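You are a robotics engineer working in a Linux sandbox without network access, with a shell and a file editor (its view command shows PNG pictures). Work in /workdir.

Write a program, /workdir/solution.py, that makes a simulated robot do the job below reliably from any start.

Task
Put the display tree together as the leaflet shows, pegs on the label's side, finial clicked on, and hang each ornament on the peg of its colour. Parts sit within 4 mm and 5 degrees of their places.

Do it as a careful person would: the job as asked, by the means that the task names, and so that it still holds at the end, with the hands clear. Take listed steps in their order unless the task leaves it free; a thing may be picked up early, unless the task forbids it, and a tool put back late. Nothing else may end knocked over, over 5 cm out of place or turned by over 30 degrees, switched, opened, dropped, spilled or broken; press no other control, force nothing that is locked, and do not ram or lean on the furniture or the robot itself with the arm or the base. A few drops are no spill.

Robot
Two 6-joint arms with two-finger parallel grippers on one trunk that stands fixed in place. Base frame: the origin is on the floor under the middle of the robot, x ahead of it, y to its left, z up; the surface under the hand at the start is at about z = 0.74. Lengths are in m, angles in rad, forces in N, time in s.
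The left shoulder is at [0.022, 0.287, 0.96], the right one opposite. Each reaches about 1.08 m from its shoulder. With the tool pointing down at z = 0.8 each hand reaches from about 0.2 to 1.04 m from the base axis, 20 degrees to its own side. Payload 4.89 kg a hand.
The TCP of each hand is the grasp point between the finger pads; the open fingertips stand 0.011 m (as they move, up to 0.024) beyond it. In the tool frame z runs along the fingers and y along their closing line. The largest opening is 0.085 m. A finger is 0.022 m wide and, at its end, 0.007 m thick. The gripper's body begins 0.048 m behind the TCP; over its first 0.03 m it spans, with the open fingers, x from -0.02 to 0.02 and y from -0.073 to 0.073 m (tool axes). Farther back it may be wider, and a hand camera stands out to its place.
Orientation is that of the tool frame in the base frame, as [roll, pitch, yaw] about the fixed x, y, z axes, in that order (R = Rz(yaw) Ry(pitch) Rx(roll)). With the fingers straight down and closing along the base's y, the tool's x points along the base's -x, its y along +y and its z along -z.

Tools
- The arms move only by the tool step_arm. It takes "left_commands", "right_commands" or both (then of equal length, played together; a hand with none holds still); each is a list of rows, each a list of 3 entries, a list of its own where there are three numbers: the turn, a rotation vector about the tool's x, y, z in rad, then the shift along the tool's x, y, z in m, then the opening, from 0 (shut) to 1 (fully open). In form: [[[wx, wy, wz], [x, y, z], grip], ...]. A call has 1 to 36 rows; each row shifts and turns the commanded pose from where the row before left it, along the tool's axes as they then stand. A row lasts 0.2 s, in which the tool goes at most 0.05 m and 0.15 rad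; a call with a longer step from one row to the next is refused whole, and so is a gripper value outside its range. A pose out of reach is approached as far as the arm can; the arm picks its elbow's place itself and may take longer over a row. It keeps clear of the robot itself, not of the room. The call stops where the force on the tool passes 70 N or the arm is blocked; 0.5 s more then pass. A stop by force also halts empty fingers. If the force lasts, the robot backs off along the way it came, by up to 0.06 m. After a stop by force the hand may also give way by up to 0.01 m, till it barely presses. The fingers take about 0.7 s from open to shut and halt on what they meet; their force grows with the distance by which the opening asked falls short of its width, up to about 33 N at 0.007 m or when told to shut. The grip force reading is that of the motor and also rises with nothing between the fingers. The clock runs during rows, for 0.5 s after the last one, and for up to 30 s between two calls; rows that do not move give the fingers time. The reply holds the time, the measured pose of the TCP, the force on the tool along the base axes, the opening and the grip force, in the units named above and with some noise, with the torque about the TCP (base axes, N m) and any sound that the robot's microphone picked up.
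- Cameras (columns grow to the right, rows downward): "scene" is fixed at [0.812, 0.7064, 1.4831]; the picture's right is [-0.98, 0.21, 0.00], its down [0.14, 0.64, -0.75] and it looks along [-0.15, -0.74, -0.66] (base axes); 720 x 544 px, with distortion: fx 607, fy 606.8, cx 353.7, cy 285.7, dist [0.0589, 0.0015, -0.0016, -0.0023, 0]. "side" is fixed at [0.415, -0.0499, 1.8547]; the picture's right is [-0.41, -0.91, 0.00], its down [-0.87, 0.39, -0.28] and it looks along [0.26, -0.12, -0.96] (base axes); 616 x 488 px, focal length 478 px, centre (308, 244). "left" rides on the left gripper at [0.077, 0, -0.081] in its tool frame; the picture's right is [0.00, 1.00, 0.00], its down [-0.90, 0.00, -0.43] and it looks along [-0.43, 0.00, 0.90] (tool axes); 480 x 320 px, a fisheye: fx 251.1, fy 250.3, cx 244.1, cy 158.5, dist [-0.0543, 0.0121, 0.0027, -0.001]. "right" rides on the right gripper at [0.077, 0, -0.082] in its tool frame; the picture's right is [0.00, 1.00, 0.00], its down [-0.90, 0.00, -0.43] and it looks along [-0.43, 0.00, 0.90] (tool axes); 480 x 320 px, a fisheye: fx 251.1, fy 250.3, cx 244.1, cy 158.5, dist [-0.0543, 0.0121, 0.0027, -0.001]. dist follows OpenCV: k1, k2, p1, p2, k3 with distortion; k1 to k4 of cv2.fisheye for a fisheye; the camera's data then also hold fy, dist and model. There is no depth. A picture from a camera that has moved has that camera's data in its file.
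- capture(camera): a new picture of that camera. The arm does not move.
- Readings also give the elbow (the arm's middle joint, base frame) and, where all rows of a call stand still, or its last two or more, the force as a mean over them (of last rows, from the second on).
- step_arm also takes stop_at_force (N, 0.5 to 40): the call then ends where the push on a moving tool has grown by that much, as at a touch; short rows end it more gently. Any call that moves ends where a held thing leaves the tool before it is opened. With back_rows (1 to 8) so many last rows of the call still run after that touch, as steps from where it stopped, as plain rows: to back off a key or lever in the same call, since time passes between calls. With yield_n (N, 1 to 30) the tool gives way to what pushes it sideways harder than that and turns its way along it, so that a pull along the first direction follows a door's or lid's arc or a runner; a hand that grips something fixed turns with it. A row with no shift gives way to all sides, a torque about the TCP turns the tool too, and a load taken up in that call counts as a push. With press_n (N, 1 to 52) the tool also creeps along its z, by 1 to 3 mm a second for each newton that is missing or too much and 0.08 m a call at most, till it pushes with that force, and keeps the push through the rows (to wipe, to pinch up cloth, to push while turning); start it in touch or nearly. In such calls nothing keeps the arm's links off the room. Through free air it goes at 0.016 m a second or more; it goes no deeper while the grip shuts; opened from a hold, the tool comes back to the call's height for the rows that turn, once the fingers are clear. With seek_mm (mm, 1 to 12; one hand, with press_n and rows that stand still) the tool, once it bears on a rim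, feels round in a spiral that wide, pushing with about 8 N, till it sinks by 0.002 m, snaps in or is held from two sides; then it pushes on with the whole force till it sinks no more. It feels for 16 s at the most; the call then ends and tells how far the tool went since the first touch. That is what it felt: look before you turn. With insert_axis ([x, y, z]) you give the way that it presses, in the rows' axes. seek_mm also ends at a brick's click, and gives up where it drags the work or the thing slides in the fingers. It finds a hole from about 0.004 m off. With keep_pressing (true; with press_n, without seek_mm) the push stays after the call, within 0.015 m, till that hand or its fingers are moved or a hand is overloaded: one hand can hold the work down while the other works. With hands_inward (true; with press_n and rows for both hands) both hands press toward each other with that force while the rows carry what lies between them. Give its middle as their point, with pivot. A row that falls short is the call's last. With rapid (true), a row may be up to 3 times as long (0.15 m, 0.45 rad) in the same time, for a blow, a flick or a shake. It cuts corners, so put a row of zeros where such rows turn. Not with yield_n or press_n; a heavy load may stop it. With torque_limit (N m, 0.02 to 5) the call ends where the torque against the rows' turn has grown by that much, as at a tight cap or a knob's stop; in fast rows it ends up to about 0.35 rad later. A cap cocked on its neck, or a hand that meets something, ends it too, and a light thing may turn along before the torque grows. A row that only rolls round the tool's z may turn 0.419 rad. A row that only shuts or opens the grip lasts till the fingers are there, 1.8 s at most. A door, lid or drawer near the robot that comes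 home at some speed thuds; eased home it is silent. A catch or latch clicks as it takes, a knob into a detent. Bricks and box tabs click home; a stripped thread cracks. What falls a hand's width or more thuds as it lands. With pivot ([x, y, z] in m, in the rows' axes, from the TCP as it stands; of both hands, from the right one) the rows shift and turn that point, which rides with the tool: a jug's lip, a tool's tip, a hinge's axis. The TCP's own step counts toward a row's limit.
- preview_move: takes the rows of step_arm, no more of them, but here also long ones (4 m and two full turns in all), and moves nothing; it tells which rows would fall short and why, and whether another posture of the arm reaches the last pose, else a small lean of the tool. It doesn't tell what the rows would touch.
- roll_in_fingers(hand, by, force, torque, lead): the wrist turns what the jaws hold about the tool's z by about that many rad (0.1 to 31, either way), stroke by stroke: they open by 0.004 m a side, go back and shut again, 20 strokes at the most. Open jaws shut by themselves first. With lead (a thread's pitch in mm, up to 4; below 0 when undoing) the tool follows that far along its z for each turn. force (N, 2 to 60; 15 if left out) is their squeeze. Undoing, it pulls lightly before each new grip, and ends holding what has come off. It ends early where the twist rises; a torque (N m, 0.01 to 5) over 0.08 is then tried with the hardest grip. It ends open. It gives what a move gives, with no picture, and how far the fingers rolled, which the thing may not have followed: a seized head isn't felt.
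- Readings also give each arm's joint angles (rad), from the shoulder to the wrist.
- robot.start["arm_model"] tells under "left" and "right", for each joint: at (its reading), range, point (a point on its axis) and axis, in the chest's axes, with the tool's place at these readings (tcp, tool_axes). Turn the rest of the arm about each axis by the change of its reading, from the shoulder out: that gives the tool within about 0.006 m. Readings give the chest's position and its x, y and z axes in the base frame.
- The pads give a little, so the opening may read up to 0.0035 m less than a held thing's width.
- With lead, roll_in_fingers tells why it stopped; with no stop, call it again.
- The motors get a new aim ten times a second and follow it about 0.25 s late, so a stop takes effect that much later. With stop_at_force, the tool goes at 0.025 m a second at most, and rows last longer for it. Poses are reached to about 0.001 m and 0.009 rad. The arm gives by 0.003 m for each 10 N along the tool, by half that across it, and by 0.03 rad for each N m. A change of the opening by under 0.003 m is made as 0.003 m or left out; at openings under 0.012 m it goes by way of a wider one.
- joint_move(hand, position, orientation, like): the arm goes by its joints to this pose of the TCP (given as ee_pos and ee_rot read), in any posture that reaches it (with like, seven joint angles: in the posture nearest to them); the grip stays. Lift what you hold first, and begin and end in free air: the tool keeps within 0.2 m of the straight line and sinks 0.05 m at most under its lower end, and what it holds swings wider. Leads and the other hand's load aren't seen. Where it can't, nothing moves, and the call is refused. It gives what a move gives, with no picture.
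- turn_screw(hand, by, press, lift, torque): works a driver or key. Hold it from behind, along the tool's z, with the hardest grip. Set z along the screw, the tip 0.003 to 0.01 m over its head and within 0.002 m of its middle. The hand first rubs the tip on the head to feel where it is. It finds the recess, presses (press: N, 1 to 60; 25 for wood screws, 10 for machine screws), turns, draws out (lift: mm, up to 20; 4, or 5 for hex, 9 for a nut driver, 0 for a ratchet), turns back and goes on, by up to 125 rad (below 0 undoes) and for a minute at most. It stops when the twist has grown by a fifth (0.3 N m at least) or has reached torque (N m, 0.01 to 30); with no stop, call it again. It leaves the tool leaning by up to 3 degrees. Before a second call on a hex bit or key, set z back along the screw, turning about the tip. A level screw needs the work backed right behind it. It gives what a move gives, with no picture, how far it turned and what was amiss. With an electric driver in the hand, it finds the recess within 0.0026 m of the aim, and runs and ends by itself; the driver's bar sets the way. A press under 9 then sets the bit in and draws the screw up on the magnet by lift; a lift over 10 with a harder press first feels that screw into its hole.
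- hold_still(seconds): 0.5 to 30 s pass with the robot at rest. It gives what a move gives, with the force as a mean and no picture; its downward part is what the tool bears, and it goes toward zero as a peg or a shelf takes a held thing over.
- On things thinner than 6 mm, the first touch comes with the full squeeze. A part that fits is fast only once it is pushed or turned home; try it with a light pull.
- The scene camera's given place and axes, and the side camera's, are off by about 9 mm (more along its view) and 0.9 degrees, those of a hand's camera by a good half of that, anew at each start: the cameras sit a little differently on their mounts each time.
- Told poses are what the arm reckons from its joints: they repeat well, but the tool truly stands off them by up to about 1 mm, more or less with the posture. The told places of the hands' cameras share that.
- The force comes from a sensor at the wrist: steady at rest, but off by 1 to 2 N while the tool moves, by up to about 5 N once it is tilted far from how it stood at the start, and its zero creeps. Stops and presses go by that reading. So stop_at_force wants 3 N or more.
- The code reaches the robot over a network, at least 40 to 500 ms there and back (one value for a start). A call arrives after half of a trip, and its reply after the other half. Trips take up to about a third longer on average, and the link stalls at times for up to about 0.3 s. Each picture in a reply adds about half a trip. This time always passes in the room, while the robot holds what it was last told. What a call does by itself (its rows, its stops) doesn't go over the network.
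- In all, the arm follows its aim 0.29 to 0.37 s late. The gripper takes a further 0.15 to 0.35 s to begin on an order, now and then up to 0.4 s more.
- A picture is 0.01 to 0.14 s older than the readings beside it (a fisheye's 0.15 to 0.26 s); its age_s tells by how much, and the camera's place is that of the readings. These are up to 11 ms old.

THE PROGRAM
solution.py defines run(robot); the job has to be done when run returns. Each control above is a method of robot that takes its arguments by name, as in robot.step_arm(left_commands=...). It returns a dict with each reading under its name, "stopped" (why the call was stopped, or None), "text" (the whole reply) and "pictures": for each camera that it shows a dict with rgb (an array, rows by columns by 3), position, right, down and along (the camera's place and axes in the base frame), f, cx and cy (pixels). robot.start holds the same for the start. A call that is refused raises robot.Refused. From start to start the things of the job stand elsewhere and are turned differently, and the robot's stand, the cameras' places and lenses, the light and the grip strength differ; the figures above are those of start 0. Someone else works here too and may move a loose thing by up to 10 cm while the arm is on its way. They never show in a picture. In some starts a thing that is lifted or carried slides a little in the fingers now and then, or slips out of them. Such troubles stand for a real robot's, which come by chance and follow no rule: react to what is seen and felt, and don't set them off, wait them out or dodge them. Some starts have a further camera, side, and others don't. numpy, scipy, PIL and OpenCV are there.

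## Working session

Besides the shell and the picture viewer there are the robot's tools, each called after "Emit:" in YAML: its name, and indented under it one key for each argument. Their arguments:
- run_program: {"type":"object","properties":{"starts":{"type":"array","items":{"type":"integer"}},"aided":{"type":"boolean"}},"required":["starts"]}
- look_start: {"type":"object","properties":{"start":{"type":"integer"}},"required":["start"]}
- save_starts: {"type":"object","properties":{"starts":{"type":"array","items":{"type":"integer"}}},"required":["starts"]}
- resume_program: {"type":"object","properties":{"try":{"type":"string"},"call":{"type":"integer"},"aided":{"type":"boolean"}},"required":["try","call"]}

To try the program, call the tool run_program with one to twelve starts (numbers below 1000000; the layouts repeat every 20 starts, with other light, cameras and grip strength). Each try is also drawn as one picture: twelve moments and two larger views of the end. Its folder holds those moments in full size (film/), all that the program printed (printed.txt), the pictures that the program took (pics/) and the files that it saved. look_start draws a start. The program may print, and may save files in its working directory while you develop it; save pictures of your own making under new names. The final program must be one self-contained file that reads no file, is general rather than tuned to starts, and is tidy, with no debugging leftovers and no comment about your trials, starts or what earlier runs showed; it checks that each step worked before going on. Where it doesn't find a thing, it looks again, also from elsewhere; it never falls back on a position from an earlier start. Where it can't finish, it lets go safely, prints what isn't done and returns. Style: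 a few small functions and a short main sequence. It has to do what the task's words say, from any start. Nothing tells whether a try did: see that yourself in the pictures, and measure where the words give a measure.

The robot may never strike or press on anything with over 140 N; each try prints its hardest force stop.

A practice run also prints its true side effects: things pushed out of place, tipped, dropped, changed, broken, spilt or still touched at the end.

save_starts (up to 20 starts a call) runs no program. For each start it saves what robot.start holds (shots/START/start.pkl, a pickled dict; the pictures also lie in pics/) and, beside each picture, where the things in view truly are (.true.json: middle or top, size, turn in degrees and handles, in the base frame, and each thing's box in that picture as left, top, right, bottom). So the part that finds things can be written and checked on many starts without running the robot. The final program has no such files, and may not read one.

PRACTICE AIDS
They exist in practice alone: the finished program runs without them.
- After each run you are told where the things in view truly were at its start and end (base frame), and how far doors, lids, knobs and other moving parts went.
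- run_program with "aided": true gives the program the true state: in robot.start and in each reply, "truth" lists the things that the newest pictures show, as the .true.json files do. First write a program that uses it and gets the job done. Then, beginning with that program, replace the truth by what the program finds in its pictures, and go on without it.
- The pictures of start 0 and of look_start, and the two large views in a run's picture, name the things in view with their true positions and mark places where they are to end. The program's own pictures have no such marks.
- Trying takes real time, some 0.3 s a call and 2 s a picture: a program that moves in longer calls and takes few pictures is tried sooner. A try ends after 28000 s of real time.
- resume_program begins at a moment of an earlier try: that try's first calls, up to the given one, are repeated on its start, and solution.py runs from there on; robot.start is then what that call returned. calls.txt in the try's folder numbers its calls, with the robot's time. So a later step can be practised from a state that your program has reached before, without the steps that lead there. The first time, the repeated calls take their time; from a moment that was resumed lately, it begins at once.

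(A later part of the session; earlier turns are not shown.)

Emit:
run_program:
  starts: [1018,1039,2040,2061,3082,3103,4124,4145,5166,5187,6208,6229]

```text
start 1018: the program ran to its end; ended at 993 s after 325 calls; force stops 0; side effects: none; picture: runs/040_start1018/film.png
truly, at the start (base frame, m): tree foot middle [0.865, -0.1, 0.755], turned -90.0 degrees; stepped mast middle [0.782, 0.196, 0.755], turned -92.0 degrees; red ornament middle [0.65, -0.45, 0.749], turned -89.0 degrees; orange ornament middle [0.865, -0.446, 0.744], turned -152.0 degrees; yellow ornament middle [0.65, -0.369, 0.749], turned -86.0 degrees; green ornament middle [0.863, -0.316, 0.744], turned -164.0 degrees; long peg arm middle [0.698, 0.17, 0.753], turned -92.0 degrees; blue ornament middle [0.649, -0.29, 0.749], turned -91.0 degrees; purple ornament middle [0.651, -0.529, 0.749], turned -86.0 degrees; pink ornament middle [0.748, -0.49, 0.749], turned -93.0 degrees; short peg arm middle [0.624, 0.173, 0.753], turned -92.0 degrees; gold finial middle [0.777, 0.038, 0.761], turned 88.0 degrees; stick tray middle [0.701, 0.17, 0.744], turned -92.0 degrees; ornament tray middle [0.703, -0.41, 0.744], turned -89.0 degrees; yellow fabric paint middle [0.71, 0.4, 0.779], turned -60.0 degrees
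truly, at the end (base frame, m): tree foot middle [0.777, -0.081, 0.755], turned 1.0 degrees; stepped mast middle [0.777, -0.081, 0.86], turned -179.0 degrees; red ornament middle [0.648, -0.109, 0.834], turned 10.0 degrees; orange ornament middle [0.734, -0.109, 0.834], turned 11.0 degrees; yellow ornament middle [0.82, -0.108, 0.834], turned 1.0 degrees; green ornament middle [0.906, -0.107, 0.834], turned 1.0 degrees; long peg arm middle [0.777, -0.096, 0.861], turned 1.0 degrees; blue ornament middle [0.691, -0.111, 0.923], turned -9.0 degrees; purple ornament middle [0.777, -0.107, 0.923], turned 1.0 degrees; pink ornament middle [0.864, -0.109, 0.923], turned 8.0 degrees; short peg arm middle [0.777, -0.097, 0.951], turned 1.0 degrees; gold finial middle [0.777, -0.081, 0.975], turned 88.0 degrees
All parts are on the tree.

start 1039: the program ran to its end; ended at 1038 s after 363 calls; force stops 0; side effects: none; picture: runs/040_start1039/film.png
truly, at the start (base frame, m): tree foot middle [0.943, -0.045, 0.755], turned -67.0 degrees; stepped mast middle [0.8, 0.203, 0.755], turned -90.0 degrees; red ornament middle [0.668, -0.408, 0.749], turned -87.0 degrees; orange ornament middle [0.85, -0.322, 0.748], turned 125.0 degrees; yellow ornament middle [0.664, -0.327, 0.749], turned -83.0 degrees; green ornament middle [0.749, -0.316, 0.749], turned 18.0 degrees; long peg arm middle [0.717, 0.175, 0.753], turned -90.0 degrees; blue ornament middle [0.66, -0.248, 0.749], turned -89.0 degrees; purple ornament middle [0.671, -0.487, 0.749], turned -84.0 degrees; pink ornament middle [0.851, -0.457, 0.749], turned 107.0 degrees; short peg arm middle [0.643, 0.175, 0.753], turned -90.0 degrees; gold finial middle [0.775, -0.057, 0.756], turned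 154.0 degrees; stick tray middle [0.72, 0.175, 0.744], turned -90.0 degrees; ornament tray middle [0.718, -0.365, 0.744], turned -87.0 degrees; yellow fabric paint middle [0.71, 0.4, 0.779], turned -60.0 degrees; pink fabric paint middle [0.71, 0.465, 0.779], turned -75.0 degrees
truly, at the end (base frame, m): tree foot middle [0.776, -0.079, 0.755], turned 3.0 degrees; stepped mast middle [0.776, -0.079, 0.86], turned -177.0 degrees; red ornament middle [0.648, -0.113, 0.834], turned 11.0 degrees; orange ornament middle [0.734, -0.11, 0.833], turned 0.0 degrees; yellow ornament middle [0.82, -0.105, 0.833], turned 3.0 degrees; green ornament middle [0.906, -0.099, 0.833], turned 3.0 degrees; long peg arm middle [0.776, -0.094, 0.861], turned 3.0 degrees; blue ornament middle [0.691, -0.111, 0.923], turned -1.0 degrees; purple ornament middle [0.777, -0.106, 0.923], turned 8.0 degrees; pink ornament middle [0.863, -0.101, 0.923], turned 3.0 degrees; short peg arm middle [0.776, -0.095, 0.951], turned 3.0 degrees; gold finial middle [0.776, -0.079, 0.975], turned 154.0 degrees
All parts are on the tree.

start 2040: the program ran to its end; ended at 1051 s after 352 calls; force stops 0; side effects: none; picture: runs/040_start2040/film.png
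truly, at the start (base frame, m): tree foot middle [0.868, -0.092, 0.755], turned 81.0 degrees; stepped mast middle [0.723, 0.211, 0.755], turned -92.0 degrees; red ornament middle [0.613, -0.365, 0.749], turned -90.0 degrees; orange ornament middle [0.801, -0.369, 0.748], turned 97.0 degrees; yellow ornament middle [0.613, -0.284, 0.749], turned -86.0 degrees; green ornament middle [0.725, -0.207, 0.749], turned -127.0 degrees; long peg arm middle [0.639, 0.185, 0.753], turned -92.0 degrees; blue ornament middle [0.613, -0.205, 0.749], turned -91.0 degrees; purple ornament middle [0.613, -0.444, 0.749], turned -86.0 degrees; pink ornament middle [0.71, -0.405, 0.749], turned -94.0 degrees; short peg arm middle [0.565, 0.187, 0.753], turned -92.0 degrees; gold finial middle [0.729, -0.049, 0.756], turned -126.0 degrees; stick tray middle [0.643, 0.185, 0.744], turned -92.0 degrees; ornament tray middle [0.665, -0.325, 0.744], turned -90.0 degrees; yellow fabric paint middle [0.66, 0.45, 0.779], turned -60.0 degrees
truly, at the end (base frame, m): tree foot middle [0.764, -0.06, 0.755], turned 3.0 degrees; stepped mast middle [0.764, -0.06, 0.86], turned 3.0 degrees; red ornament middle [0.636, -0.093, 0.834], turned 12.0 degrees; orange ornament middle [0.722, -0.091, 0.834], turned 7.0 degrees; yellow ornament middle [0.808, -0.086, 0.834], turned 8.0 degrees; green ornament middle [0.894, -0.079, 0.834], turned 3.0 degrees; long peg arm middle [0.764, -0.075, 0.861], turned 3.0 degrees; blue ornament middle [0.679, -0.094, 0.923], turned -6.0 degrees; purple ornament middle [0.765, -0.088, 0.923], turned 3.0 degrees; pink ornament middle [0.851, -0.083, 0.923], turned 7.0 degrees; short peg arm middle [0.764, -0.076, 0.951], turned 3.0 degrees; gold finial middle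 [0.764, -0.06, 0.975], turned -126.0 degrees; fabric paint caddy middle [0.575, 0.52, 0.753], turned -90.0 degrees
Trying again: the long arm is no longer there
All parts are on the tree.

start 2061: the program ran to its end; ended at 891 s after 344 calls; force stops 0; side effects: none; picture: runs/040_start2061/film.png
truly, at the start (base frame, m): tree foot middle [0.846, 0.052, 0.755], turned -96.0 degrees; stepped mast middle [0.7, 0.254, 0.755], turned -90.0 degrees; red ornament middle [0.546, -0.387, 0.749], turned -86.0 degrees; orange ornament middle [0.75, -0.197, 0.744], turned -5.0 degrees; yellow ornament middle [0.54, -0.306, 0.749], turned -82.0 degrees; green ornament middle [0.63, -0.227, 0.749], turned 136.0 degrees; long peg arm middle [0.616, 0.225, 0.753], turned -90.0 degrees; blue ornament middle [0.533, -0.227, 0.749], turned -87.0 degrees; purple ornament middle [0.552, -0.466, 0.749], turned -82.0 degrees; pink ornament middle [0.766, -0.403, 0.744], turned -105.0 degrees; short peg arm middle [0.542, 0.225, 0.753], turned -90.0 degrees; gold finial middle [0.7, 0.095, 0.761], turned 90.0 degrees; stick tray middle [0.62, 0.225, 0.744], turned -90.0 degrees; ornament tray middle [0.595, -0.343, 0.744], turned -86.0 degrees; yellow fabric paint middle [0.61, 0.45, 0.779], turned -60.0 degrees; pink fabric paint middle [0.61, 0.515, 0.779], turned -75.0 degrees
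truly, at the end (base frame, m): tree foot middle [0.707, -0.031, 0.755], turned 4.0 degrees; stepped mast middle [0.707, -0.031, 0.86], turned -176.0 degrees; red ornament middle [0.58, -0.065, 0.834], turned 11.0 degrees; orange ornament middle [0.666, -0.061, 0.834], turned 1.0 degrees; yellow ornament middle [0.752, -0.054, 0.834], turned 14.0 degrees; green ornament middle [0.838, -0.049, 0.834], turned 10.0 degrees; long peg arm middle [0.708, -0.046, 0.861], turned 4.0 degrees; blue ornament middle [0.622, -0.064, 0.923], turned -3.0 degrees; purple ornament middle [0.708, -0.058, 0.923], turned 8.0 degrees; pink ornament middle [0.794, -0.052, 0.923], turned 23.0 degrees; short peg arm middle [0.708, -0.047, 0.951], turned 4.0 degrees; gold finial middle [0.707, -0.031, 0.975], turned 75.0 degrees; fabric paint caddy middle [0.525, 0.52, 0.753], turned -90.0 degrees; yellow fabric paint middle [0.61, 0.45, 0.779], turned -60.0 degrees; pink fabric paint middle [0.61, 0.515, 0.779], turned -75.0 degrees; ornament tray middle [0.595, -0.343, 0.744], turned -86.0 degrees
Trying again: the yellow is no longer there
All parts are on the tree.

start 3082: the program ran to its end; ended at 1028 s after 356 calls; force stops 0; side effects: none; picture: runs/040_start3082/film.png
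truly, at the start (base frame, m): tree foot middle [0.804, -0.042, 0.755], turned 10.0 degrees; stepped mast middle [0.696, 0.252, 0.755], turned -88.0 degrees; red ornament middle [0.56, -0.355, 0.749], turned -90.0 degrees; orange ornament middle [0.744, -0.278, 0.748], turned 141.0 degrees; yellow ornament middle [0.56, -0.274, 0.749], turned -86.0 degrees; green ornament middle [0.657, -0.235, 0.749], turned -92.0 degrees; long peg arm middle [0.614, 0.221, 0.753], turned -88.0 degrees; blue ornament middle [0.559, -0.195, 0.749], turned -91.0 degrees; purple ornament middle [0.56, -0.434, 0.749], turned -86.0 degrees; pink ornament middle [0.661, -0.456, 0.75], turned -147.0 degrees; short peg arm middle [0.54, 0.219, 0.753], turned -88.0 degrees; gold finial middle [0.66, -0.111, 0.756], turned -98.0 degrees; stick tray middle [0.617, 0.221, 0.744], turned -88.0 degrees; ornament tray middle [0.612, -0.315, 0.744], turned -90.0 degrees; yellow fabric paint middle [0.61, 0.45, 0.779], turned -60.0 degrees
truly, at the end (base frame, m): tree foot middle [0.756, -0.033, 0.755], turned 1.0 degrees; stepped mast middle [0.756, -0.033, 0.86], turned -179.0 degrees; red ornament middle [0.628, -0.063, 0.834], turned 10.0 degrees; orange ornament middle [0.714, -0.063, 0.834], turned -2.0 degrees; yellow ornament middle [0.8, -0.061, 0.834], turned 6.0 degrees; green ornament middle [0.886, -0.057, 0.834], turned -1.0 degrees; long peg arm middle [0.757, -0.049, 0.861], turned 1.0 degrees; blue ornament middle [0.67, -0.062, 0.923], turned 3.0 degrees; purple ornament middle [0.756, -0.059, 0.923], turned 3.0 degrees; pink ornament middle [0.842, -0.059, 0.923], turned 2.0 degrees; short peg arm middle [0.756, -0.049, 0.951], turned 1.0 degrees; gold finial middle [0.756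, -0.033, 0.975], turned -98.0 degrees; fabric paint caddy middle [0.525, 0.52, 0.753], turned -90.0 degrees; yellow fabric paint middle [0.61, 0.45, 0.779], turned -60.0 degrees; pink fabric paint middle [0.61, 0.515, 0.779], turned -75.0 degrees
All parts are on the tree.

start 3103: the program ran to its end; ended at 1003 s after 392 calls; force stops 0; side effects: none; picture: runs/040_start3103/film.png
truly, at the start (base frame, m): tree foot middle [0.866, -0.091, 0.755], turned 81.0 degrees; stepped mast middle [0.75, 0.253, 0.755], turned -90.0 degrees; red ornament middle [0.574, -0.378, 0.749], turned -90.0 degrees; orange ornament middle [0.807, -0.403, 0.744], turned 161.0 degrees; yellow ornament middle [0.574, -0.297, 0.749], turned -86.0 degrees; green ornament middle [0.679, -0.247, 0.749], turned 97.0 degrees; long peg arm middle [0.667, 0.225, 0.753], turned -90.0 degrees; blue ornament middle [0.574, -0.218, 0.749], turned -91.0 degrees; purple ornament middle [0.573, -0.457, 0.749], turned -87.0 degrees; pink ornament middle [0.695, -0.449, 0.749], turned -178.0 degrees; short peg arm middle [0.593, 0.225, 0.753], turned -90.0 degrees; gold finial middle [0.731, -0.062, 0.756], turned -27.0 degrees; stick tray middle [0.67, 0.225, 0.744], turned -90.0 degrees; ornament tray middle [0.626, -0.338, 0.744], turned -90.0 degrees; yellow fabric paint middle [0.66, 0.45, 0.779], turned -60.0 degrees; pink fabric paint middle [0.66, 0.515, 0.779], turned -75.0 degrees
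truly, at the end (base frame, m): tree foot middle [0.766, -0.033, 0.755], turned 2.0 degrees; stepped mast middle [0.766, -0.033, 0.86], turned 2.0 degrees; red ornament middle [0.638, -0.067, 0.834], turned 15.0 degrees; orange ornament middle [0.724, -0.059, 0.834], turned 2.0 degrees; yellow ornament middle [0.81, -0.061, 0.834], turned 12.0 degrees; green ornament middle [0.896, -0.057, 0.833], turned 1.0 degrees; long peg arm middle [0.767, -0.049, 0.861], turned 2.0 degrees; blue ornament middle [0.681, -0.064, 0.923], turned 0.0 degrees; purple ornament middle [0.767, -0.06, 0.923], turned 8.0 degrees; pink ornament middle [0.853, -0.058, 0.923], turned 6.0 degrees; short peg arm middle [0.766, -0.049, 0.951], turned 2.0 degrees; gold finial middle [0.766, -0.034, 0.975], turned -27.0 degrees; fabric paint caddy middle [0.575, 0.52, 0.753], turned -90.0 degrees
Trying again: the green is no longer there
Trying again: stopped in row 11 (left hand): the held thing left the tool; the commanded pose is now the measured one
All parts are on the tree.

start 4124: the program ran to its end; ended at 954 s after 379 calls; force stops 0; side effects: none; picture: runs/040_start4124/film.png
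truly, at the start (base frame, m): tree foot middle [0.868, -0.104, 0.755], turned -91.0 degrees; stepped mast middle [0.804, 0.197, 0.755], turned -89.0 degrees; red ornament middle [0.653, -0.443, 0.749], turned -87.0 degrees; orange ornament middle [0.756, -0.512, 0.749], turned 178.0 degrees; yellow ornament middle [0.649, -0.362, 0.749], turned -83.0 degrees; green ornament middle [0.736, -0.287, 0.749], turned 40.0 degrees; long peg arm middle [0.721, 0.167, 0.753], turned -89.0 degrees; blue ornament middle [0.645, -0.283, 0.749], turned -88.0 degrees; purple ornament middle [0.657, -0.522, 0.749], turned -83.0 degrees; pink ornament middle [0.844, -0.471, 0.748], turned 120.0 degrees; short peg arm middle [0.647, 0.167, 0.753], turned -89.0 degrees; gold finial middle [0.758, -0.044, 0.756], turned 166.0 degrees; ornament tray middle [0.703, -0.4, 0.744], turned -87.0 degrees; stick tray middle [0.724, 0.168, 0.744], turned -89.0 degrees
truly, at the end (base frame, m): tree foot middle [0.77, -0.084, 0.755], turned -1.0 degrees; stepped mast middle [0.77, -0.084, 0.86], turned 179.0 degrees; red ornament middle [0.641, -0.11, 0.833], turned 7.0 degrees; orange ornament middle [0.727, -0.113, 0.833], turned 1.0 degrees; yellow ornament middle [0.813, -0.113, 0.833], turned -1.0 degrees; green ornament middle [0.899, -0.113, 0.833], turned -2.0 degrees; long peg arm middle [0.77, -0.1, 0.861], turned -1.0 degrees; blue ornament middle [0.683, -0.113, 0.924], turned -12.0 degrees; purple ornament middle [0.769, -0.112, 0.923], turned 0.0 degrees; pink ornament middle [0.855, -0.114, 0.923], turned -4.0 degrees; short peg arm middle [0.769, -0.1, 0.951], turned -1.0 degrees; gold finial middle [0.77, -0.085, 0.975], turned 164.0 degrees
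Trying again: the finial is no longer there
All parts are on the tree.

start 4145: the program ran to its end; ended at 1083 s after 406 calls; force stops 0; side effects: none; picture: runs/040_start4145/film.png
truly, at the start (base frame, m): tree foot middle [0.935, -0.055, 0.755], turned -97.0 degrees; stepped mast middle [0.805, 0.189, 0.755], turned -89.0 degrees; red ornament middle [0.663, -0.415, 0.749], turned -90.0 degrees; orange ornament middle [0.752, -0.343, 0.749], turned 66.0 degrees; yellow ornament middle [0.663, -0.334, 0.749], turned -86.0 degrees; green ornament middle [0.858, -0.457, 0.744], turned -168.0 degrees; long peg arm middle [0.722, 0.159, 0.753], turned -89.0 degrees; blue ornament middle [0.663, -0.255, 0.749], turned -91.0 degrees; purple ornament middle [0.663, -0.494, 0.749], turned -86.0 degrees; pink ornament middle [0.852, -0.277, 0.748], turned 118.0 degrees; short peg arm middle [0.648, 0.158, 0.753], turned -89.0 degrees; gold finial middle [0.775, -0.123, 0.756], turned -179.0 degrees; ornament tray middle [0.715, -0.375, 0.744], turned -90.0 degrees; stick tray middle [0.726, 0.159, 0.744], turned -89.0 degrees; yellow fabric paint middle [0.71, 0.4, 0.779], turned -60.0 degrees; fabric paint caddy middle [0.625, 0.47, 0.753], turned -90.0 degrees
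truly, at the end (base frame, m): tree foot middle [0.77, -0.096, 0.755], turned 2.0 degrees; stepped mast middle [0.77, -0.096, 0.86], turned -88.0 degrees; red ornament middle [0.642, -0.128, 0.833], turned 13.0 degrees; orange ornament middle [0.728, -0.125, 0.834], turned 12.0 degrees; yellow ornament middle [0.814, -0.122, 0.834], turned 13.0 degrees; green ornament middle [0.9, -0.119, 0.834], turned 3.0 degrees; long peg arm middle [0.771, -0.112, 0.861], turned 2.0 degrees; blue ornament middle [0.686, -0.128, 0.923], turned 5.0 degrees; purple ornament middle [0.771, -0.124, 0.923], turned 4.0 degrees; pink ornament middle [0.857, -0.121, 0.923], turned 4.0 degrees; short peg arm middle [0.771, -0.112, 0.951], turned 2.0 degrees; gold finial middle [0.77, -0.096, 0.975], turned -176.0 degrees
Trying again: the finial is no longer there
Trying again: stopped in row 5 (left hand): the held thing left the tool; the commanded pose is now the measured one
All parts are on the tree.

start 5166: the program ran to its end; ended at 977 s after 357 calls; force stops 0; side effects: none; picture: runs/040_start5166/film.png
truly, at the start (base frame, m): tree foot middle [0.915, -0.1, 0.755], turned -90.0 degrees; stepped mast middle [0.85, 0.203, 0.755], turned -90.0 degrees; red ornament middle [0.722, -0.425, 0.749], turned -87.0 degrees; orange ornament middle [0.844, -0.41, 0.749], turned 101.0 degrees; yellow ornament middle [0.718, -0.344, 0.749], turned -83.0 degrees; green ornament middle [0.909, -0.279, 0.744], turned -32.0 degrees; long peg arm middle [0.767, 0.175, 0.753], turned -90.0 degrees; blue ornament middle [0.714, -0.265, 0.749], turned -88.0 degrees; purple ornament middle [0.726, -0.504, 0.749], turned -83.0 degrees; pink ornament middle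 [0.819, -0.504, 0.749], turned 65.0 degrees; short peg arm middle [0.693, 0.175, 0.753], turned -90.0 degrees; gold finial middle [0.811, -0.189, 0.756], turned 65.0 degrees; ornament tray middle [0.772, -0.382, 0.744], turned -87.0 degrees; stick tray middle [0.77, 0.175, 0.744], turned -90.0 degrees; yellow fabric paint middle [0.76, 0.4, 0.779], turned -60.0 degrees
truly, at the end (base frame, m): tree foot middle [0.776, -0.079, 0.755], turned -2.0 degrees; stepped mast middle [0.775, -0.08, 0.86], turned -93.0 degrees; red ornament middle [0.645, -0.1, 0.834], turned 8.0 degrees; orange ornament middle [0.731, -0.105, 0.834], turned 5.0 degrees; yellow ornament middle [0.817, -0.11, 0.834], turned -2.0 degrees; green ornament middle [0.903, -0.113, 0.834], turned -6.0 degrees; long peg arm middle [0.775, -0.095, 0.861], turned -3.0 degrees; blue ornament middle [0.688, -0.104, 0.924], turned -11.0 degrees; purple ornament middle [0.774, -0.106, 0.923], turned -1.0 degrees; pink ornament middle [0.86, -0.11, 0.923], turned -1.0 degrees; short peg arm middle [0.775, -0.096, 0.951], turned -3.0 degrees; gold finial middle [0.775, -0.08, 0.975], turned 64.0 degrees
All parts are on the tree.

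start 5187: the program ran to its end; ended at 975 s after 351 calls; force stops 0; side effects: none; picture: runs/040_start5187/film.png
truly, at the start (base frame, m): tree foot middle [0.817, -0.076, 0.755], turned 0.0 degrees; stepped mast middle [0.7, 0.203, 0.755], turned -90.0 degrees; red ornament middle [0.555, -0.438, 0.749], turned -88.0 degrees; orange ornament middle [0.766, -0.26, 0.744], turned -106.0 degrees; yellow ornament middle [0.552, -0.358, 0.749], turned -84.0 degrees; green ornament middle [0.766, -0.384, 0.744], turned -45.0 degrees; long peg arm middle [0.617, 0.175, 0.753], turned -90.0 degrees; blue ornament middle [0.549, -0.279, 0.749], turned -89.0 degrees; purple ornament middle [0.558, -0.518, 0.749], turned -84.0 degrees; pink ornament middle [0.659, -0.36, 0.749], turned -4.0 degrees; short peg arm middle [0.543, 0.175, 0.753], turned -90.0 degrees; gold finial middle [0.667, -0.031, 0.756], turned 119.0 degrees; ornament tray middle [0.606, -0.396, 0.744], turned -88.0 degrees; stick tray middle [0.62, 0.175, 0.744], turned -90.0 degrees; yellow fabric paint middle [0.61, 0.4, 0.779], turned -60.0 degrees; leaflet middle [0.987, -0.394, 0.873], turned -81.0 degrees
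truly, at the end (base frame, m): tree foot middle [0.661, -0.08, 0.755], turned 0.0 degrees; stepped mast middle [0.661, -0.08, 0.86], turned 180.0 degrees; red ornament middle [0.533, -0.106, 0.834], turned 4.0 degrees; orange ornament middle [0.619, -0.108, 0.834], turned 3.0 degrees; yellow ornament middle [0.704, -0.108, 0.834], turned 11.0 degrees; green ornament middle [0.791, -0.108, 0.834], turned 2.0 degrees; long peg arm middle [0.662, -0.096, 0.861], turned 0.0 degrees; blue ornament middle [0.575, -0.109, 0.923], turned -6.0 degrees; purple ornament middle [0.662, -0.107, 0.923], turned 6.0 degrees; pink ornament middle [0.748, -0.108, 0.923], turned 6.0 degrees; short peg arm middle [0.662, -0.096, 0.951], turned 0.0 degrees; gold finial middle [0.661, -0.081, 0.975], turned 103.0 degrees; fabric paint caddy middle [0.525, 0.47, 0.753], turned -90.0 degrees; yellow fabric paint middle [0.61, 0.4, 0.779], turned -60.0 degrees; pink fabric paint middle [0.61, 0.465, 0.779], turned -75.0 degrees; orange fabric paint middle [0.61, 0.53, 0.779], turned -90.0 degrees
Trying again: the green is no longer there
All parts are on the tree.

start 6208: the program ran to its end; ended at 815 s after 303 calls; force stops 0; side effects: none; picture: runs/040_start6208/film.png
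truly, at the start (base frame, m): tree foot middle [0.784, -0.123, 0.755], turned 2.0 degrees; stepped mast middle [0.669, 0.167, 0.755], turned -90.0 degrees; red ornament middle [0.56, -0.43, 0.749], turned -96.0 degrees; orange ornament middle [0.641, -0.468, 0.749], turned 91.0 degrees; yellow ornament middle [0.568, -0.35, 0.749], turned -92.0 degrees; green ornament middle [0.668, -0.321, 0.749], turned -98.0 degrees; long peg arm middle [0.585, 0.139, 0.753], turned -90.0 degrees; blue ornament middle [0.576, -0.271, 0.749], turned -97.0 degrees; purple ornament middle [0.552, -0.509, 0.749], turned -92.0 degrees; pink ornament middle [0.744, -0.471, 0.748], turned 114.0 degrees; short peg arm middle [0.511, 0.139, 0.753], turned -90.0 degrees; gold finial middle [0.668, 0.009, 0.761], turned 90.0 degrees; ornament tray middle [0.616, -0.396, 0.744], turned -96.0 degrees; stick tray middle [0.588, 0.139, 0.744], turned -90.0 degrees; yellow fabric paint middle [0.61, 0.4, 0.779], turned -60.0 degrees
truly, at the end (base frame, m): tree foot middle [0.784, -0.123, 0.755], turned 2.0 degrees; stepped mast middle [0.784, -0.124, 0.86], turned -178.0 degrees; red ornament middle [0.656, -0.155, 0.833], turned 13.0 degrees; orange ornament middle [0.742, -0.154, 0.834], turned 3.0 degrees; yellow ornament middle [0.828, -0.15, 0.834], turned 12.0 degrees; green ornament middle [0.914, -0.146, 0.834], turned 2.0 degrees; long peg arm middle [0.784, -0.139, 0.861], turned 2.0 degrees; blue ornament middle [0.699, -0.155, 0.923], turned 2.0 degrees; purple ornament middle [0.785, -0.15, 0.923], turned 3.0 degrees; pink ornament middle [0.871, -0.147, 0.923], turned 2.0 degrees; short peg arm middle [0.784, -0.139, 0.951], turned 2.0 degrees; gold finial middle [0.784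, -0.124, 0.975], turned 90.0 degrees; fabric paint caddy middle [0.525, 0.47, 0.753], turned -90.0 degrees; yellow fabric paint middle [0.61, 0.4, 0.779], turned -60.0 degrees; pink fabric paint middle [0.61, 0.465, 0.779], turned -75.0 degrees; orange fabric paint middle [0.61, 0.53, 0.779], turned -90.0 degrees
All parts are on the tree.

start 6229: the program ran to its end; ended at 1011 s after 358 calls; force stops 0; side effects: none; picture: runs/040_start6229/film.png
truly, at the start (base frame, m): tree foot middle [0.764, -0.154, 0.755], turned -90.0 degrees; stepped mast middle [0.68, 0.147, 0.755], turned -88.0 degrees; red ornament middle [0.565, -0.476, 0.749], turned -87.0 degrees; orange ornament middle [0.685, -0.426, 0.749], turned -106.0 degrees; yellow ornament middle [0.56, -0.395, 0.749], turned -83.0 degrees; green ornament middle [0.655, -0.351, 0.749], turned -89.0 degrees; long peg arm middle [0.598, 0.116, 0.753], turned -88.0 degrees; blue ornament middle [0.556, -0.316, 0.749], turned -88.0 degrees; purple ornament middle [0.57, -0.555, 0.749], turned -83.0 degrees; pink ornament middle [0.701, -0.528, 0.749], turned -149.0 degrees; short peg arm middle [0.524, 0.113, 0.753], turned -88.0 degrees; gold finial middle [0.767, -0.02, 0.756], turned -70.0 degrees; stick tray middle [0.601, 0.116, 0.744], turned -88.0 degrees; ornament tray middle [0.615, -0.433, 0.744], turned -87.0 degrees; yellow fabric paint middle [0.61, 0.35, 0.779], turned -60.0 degrees; pink fabric paint middle [0.61, 0.415, 0.779], turned -75.0 degrees
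truly, at the end (base frame, m): tree foot middle [0.678, -0.139, 0.755], turned 0.0 degrees; stepped mast middle [0.678, -0.139, 0.86], turned -180.0 degrees; red ornament middle [0.549, -0.166, 0.834], turned 8.0 degrees; orange ornament middle [0.635, -0.167, 0.834], turned 0.0 degrees; yellow ornament middle [0.721, -0.166, 0.834], turned 1.0 degrees; green ornament middle [0.807, -0.166, 0.834], turned 0.0 degrees; long peg arm middle [0.678, -0.154, 0.861], turned 0.0 degrees; blue ornament middle [0.592, -0.17, 0.923], turned -9.0 degrees; purple ornament middle [0.678, -0.165, 0.923], turned 2.0 degrees; pink ornament middle [0.764, -0.166, 0.923], turned 2.0 degrees; short peg arm middle [0.678, -0.155, 0.951], turned 0.0 degrees; gold finial middle [0.678, -0.139, 0.975], turned -70.0 degrees; fabric paint caddy middle [0.525, 0.42, 0.753], turned -90.0 degrees; pink fabric paint middle [0.61, 0.415, 0.779], turned -75.0 degrees; orange fabric paint middle [0.61, 0.48, 0.779], turned -90.0 degrees; yellow fabric paint middle [0.61, 0.35, 0.779], turned -60.0 degrees
All parts are on the tree.
```

```bash
cd /workdir && python3 - <<'E'
import glob,cv2,numpy as np
tiles=[]
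for d in sorted(glob.glob('runs/040_start*')):
    p=sorted(glob.glob(d+'/pics/*_right.png'))
    im=cv2.imread(p[-3] if len(p)>3 else p[-1]); im=im[0:320,60:420]
    cv2.putText(im,d[14:]+' '+p[-3][-13:-10],(4,16),0,.55,(0,255,255),2); tiles.append(im)
    print(d,len(p),[q[-13:-10] for q in p[-4:]])
cv2.imwrite('view/end040.png',np.vstack([np.hstack(tiles[i:i+4]) for i in (0,4,8)]))
E
```

```text
runs/040_start1018 56 ['366', '368', '370', '372']
runs/040_start1039 61 ['405', '407', '413', '415']
runs/040_start2040 56 ['396', '398', '400', '402']
runs/040_start2061 59 ['386', '388', '390', '392']
runs/040_start3082 59 ['401', '403', '405', '407']
runs/040_start3103 62 ['436', '438', '441', '443']
runs/040_start4124 62 ['422', '424', '426', '428']
runs/040_start4145 61 ['448', '450', '455', '457']
runs/040_start5166 56 ['400', '402', '405', '407']
runs/040_start5187 59 ['394', '396', '399', '401']
runs/040_start6208 56 ['344', '346', '348', '350']
runs/040_start6229 59 ['403', '405', '407', '409']
```

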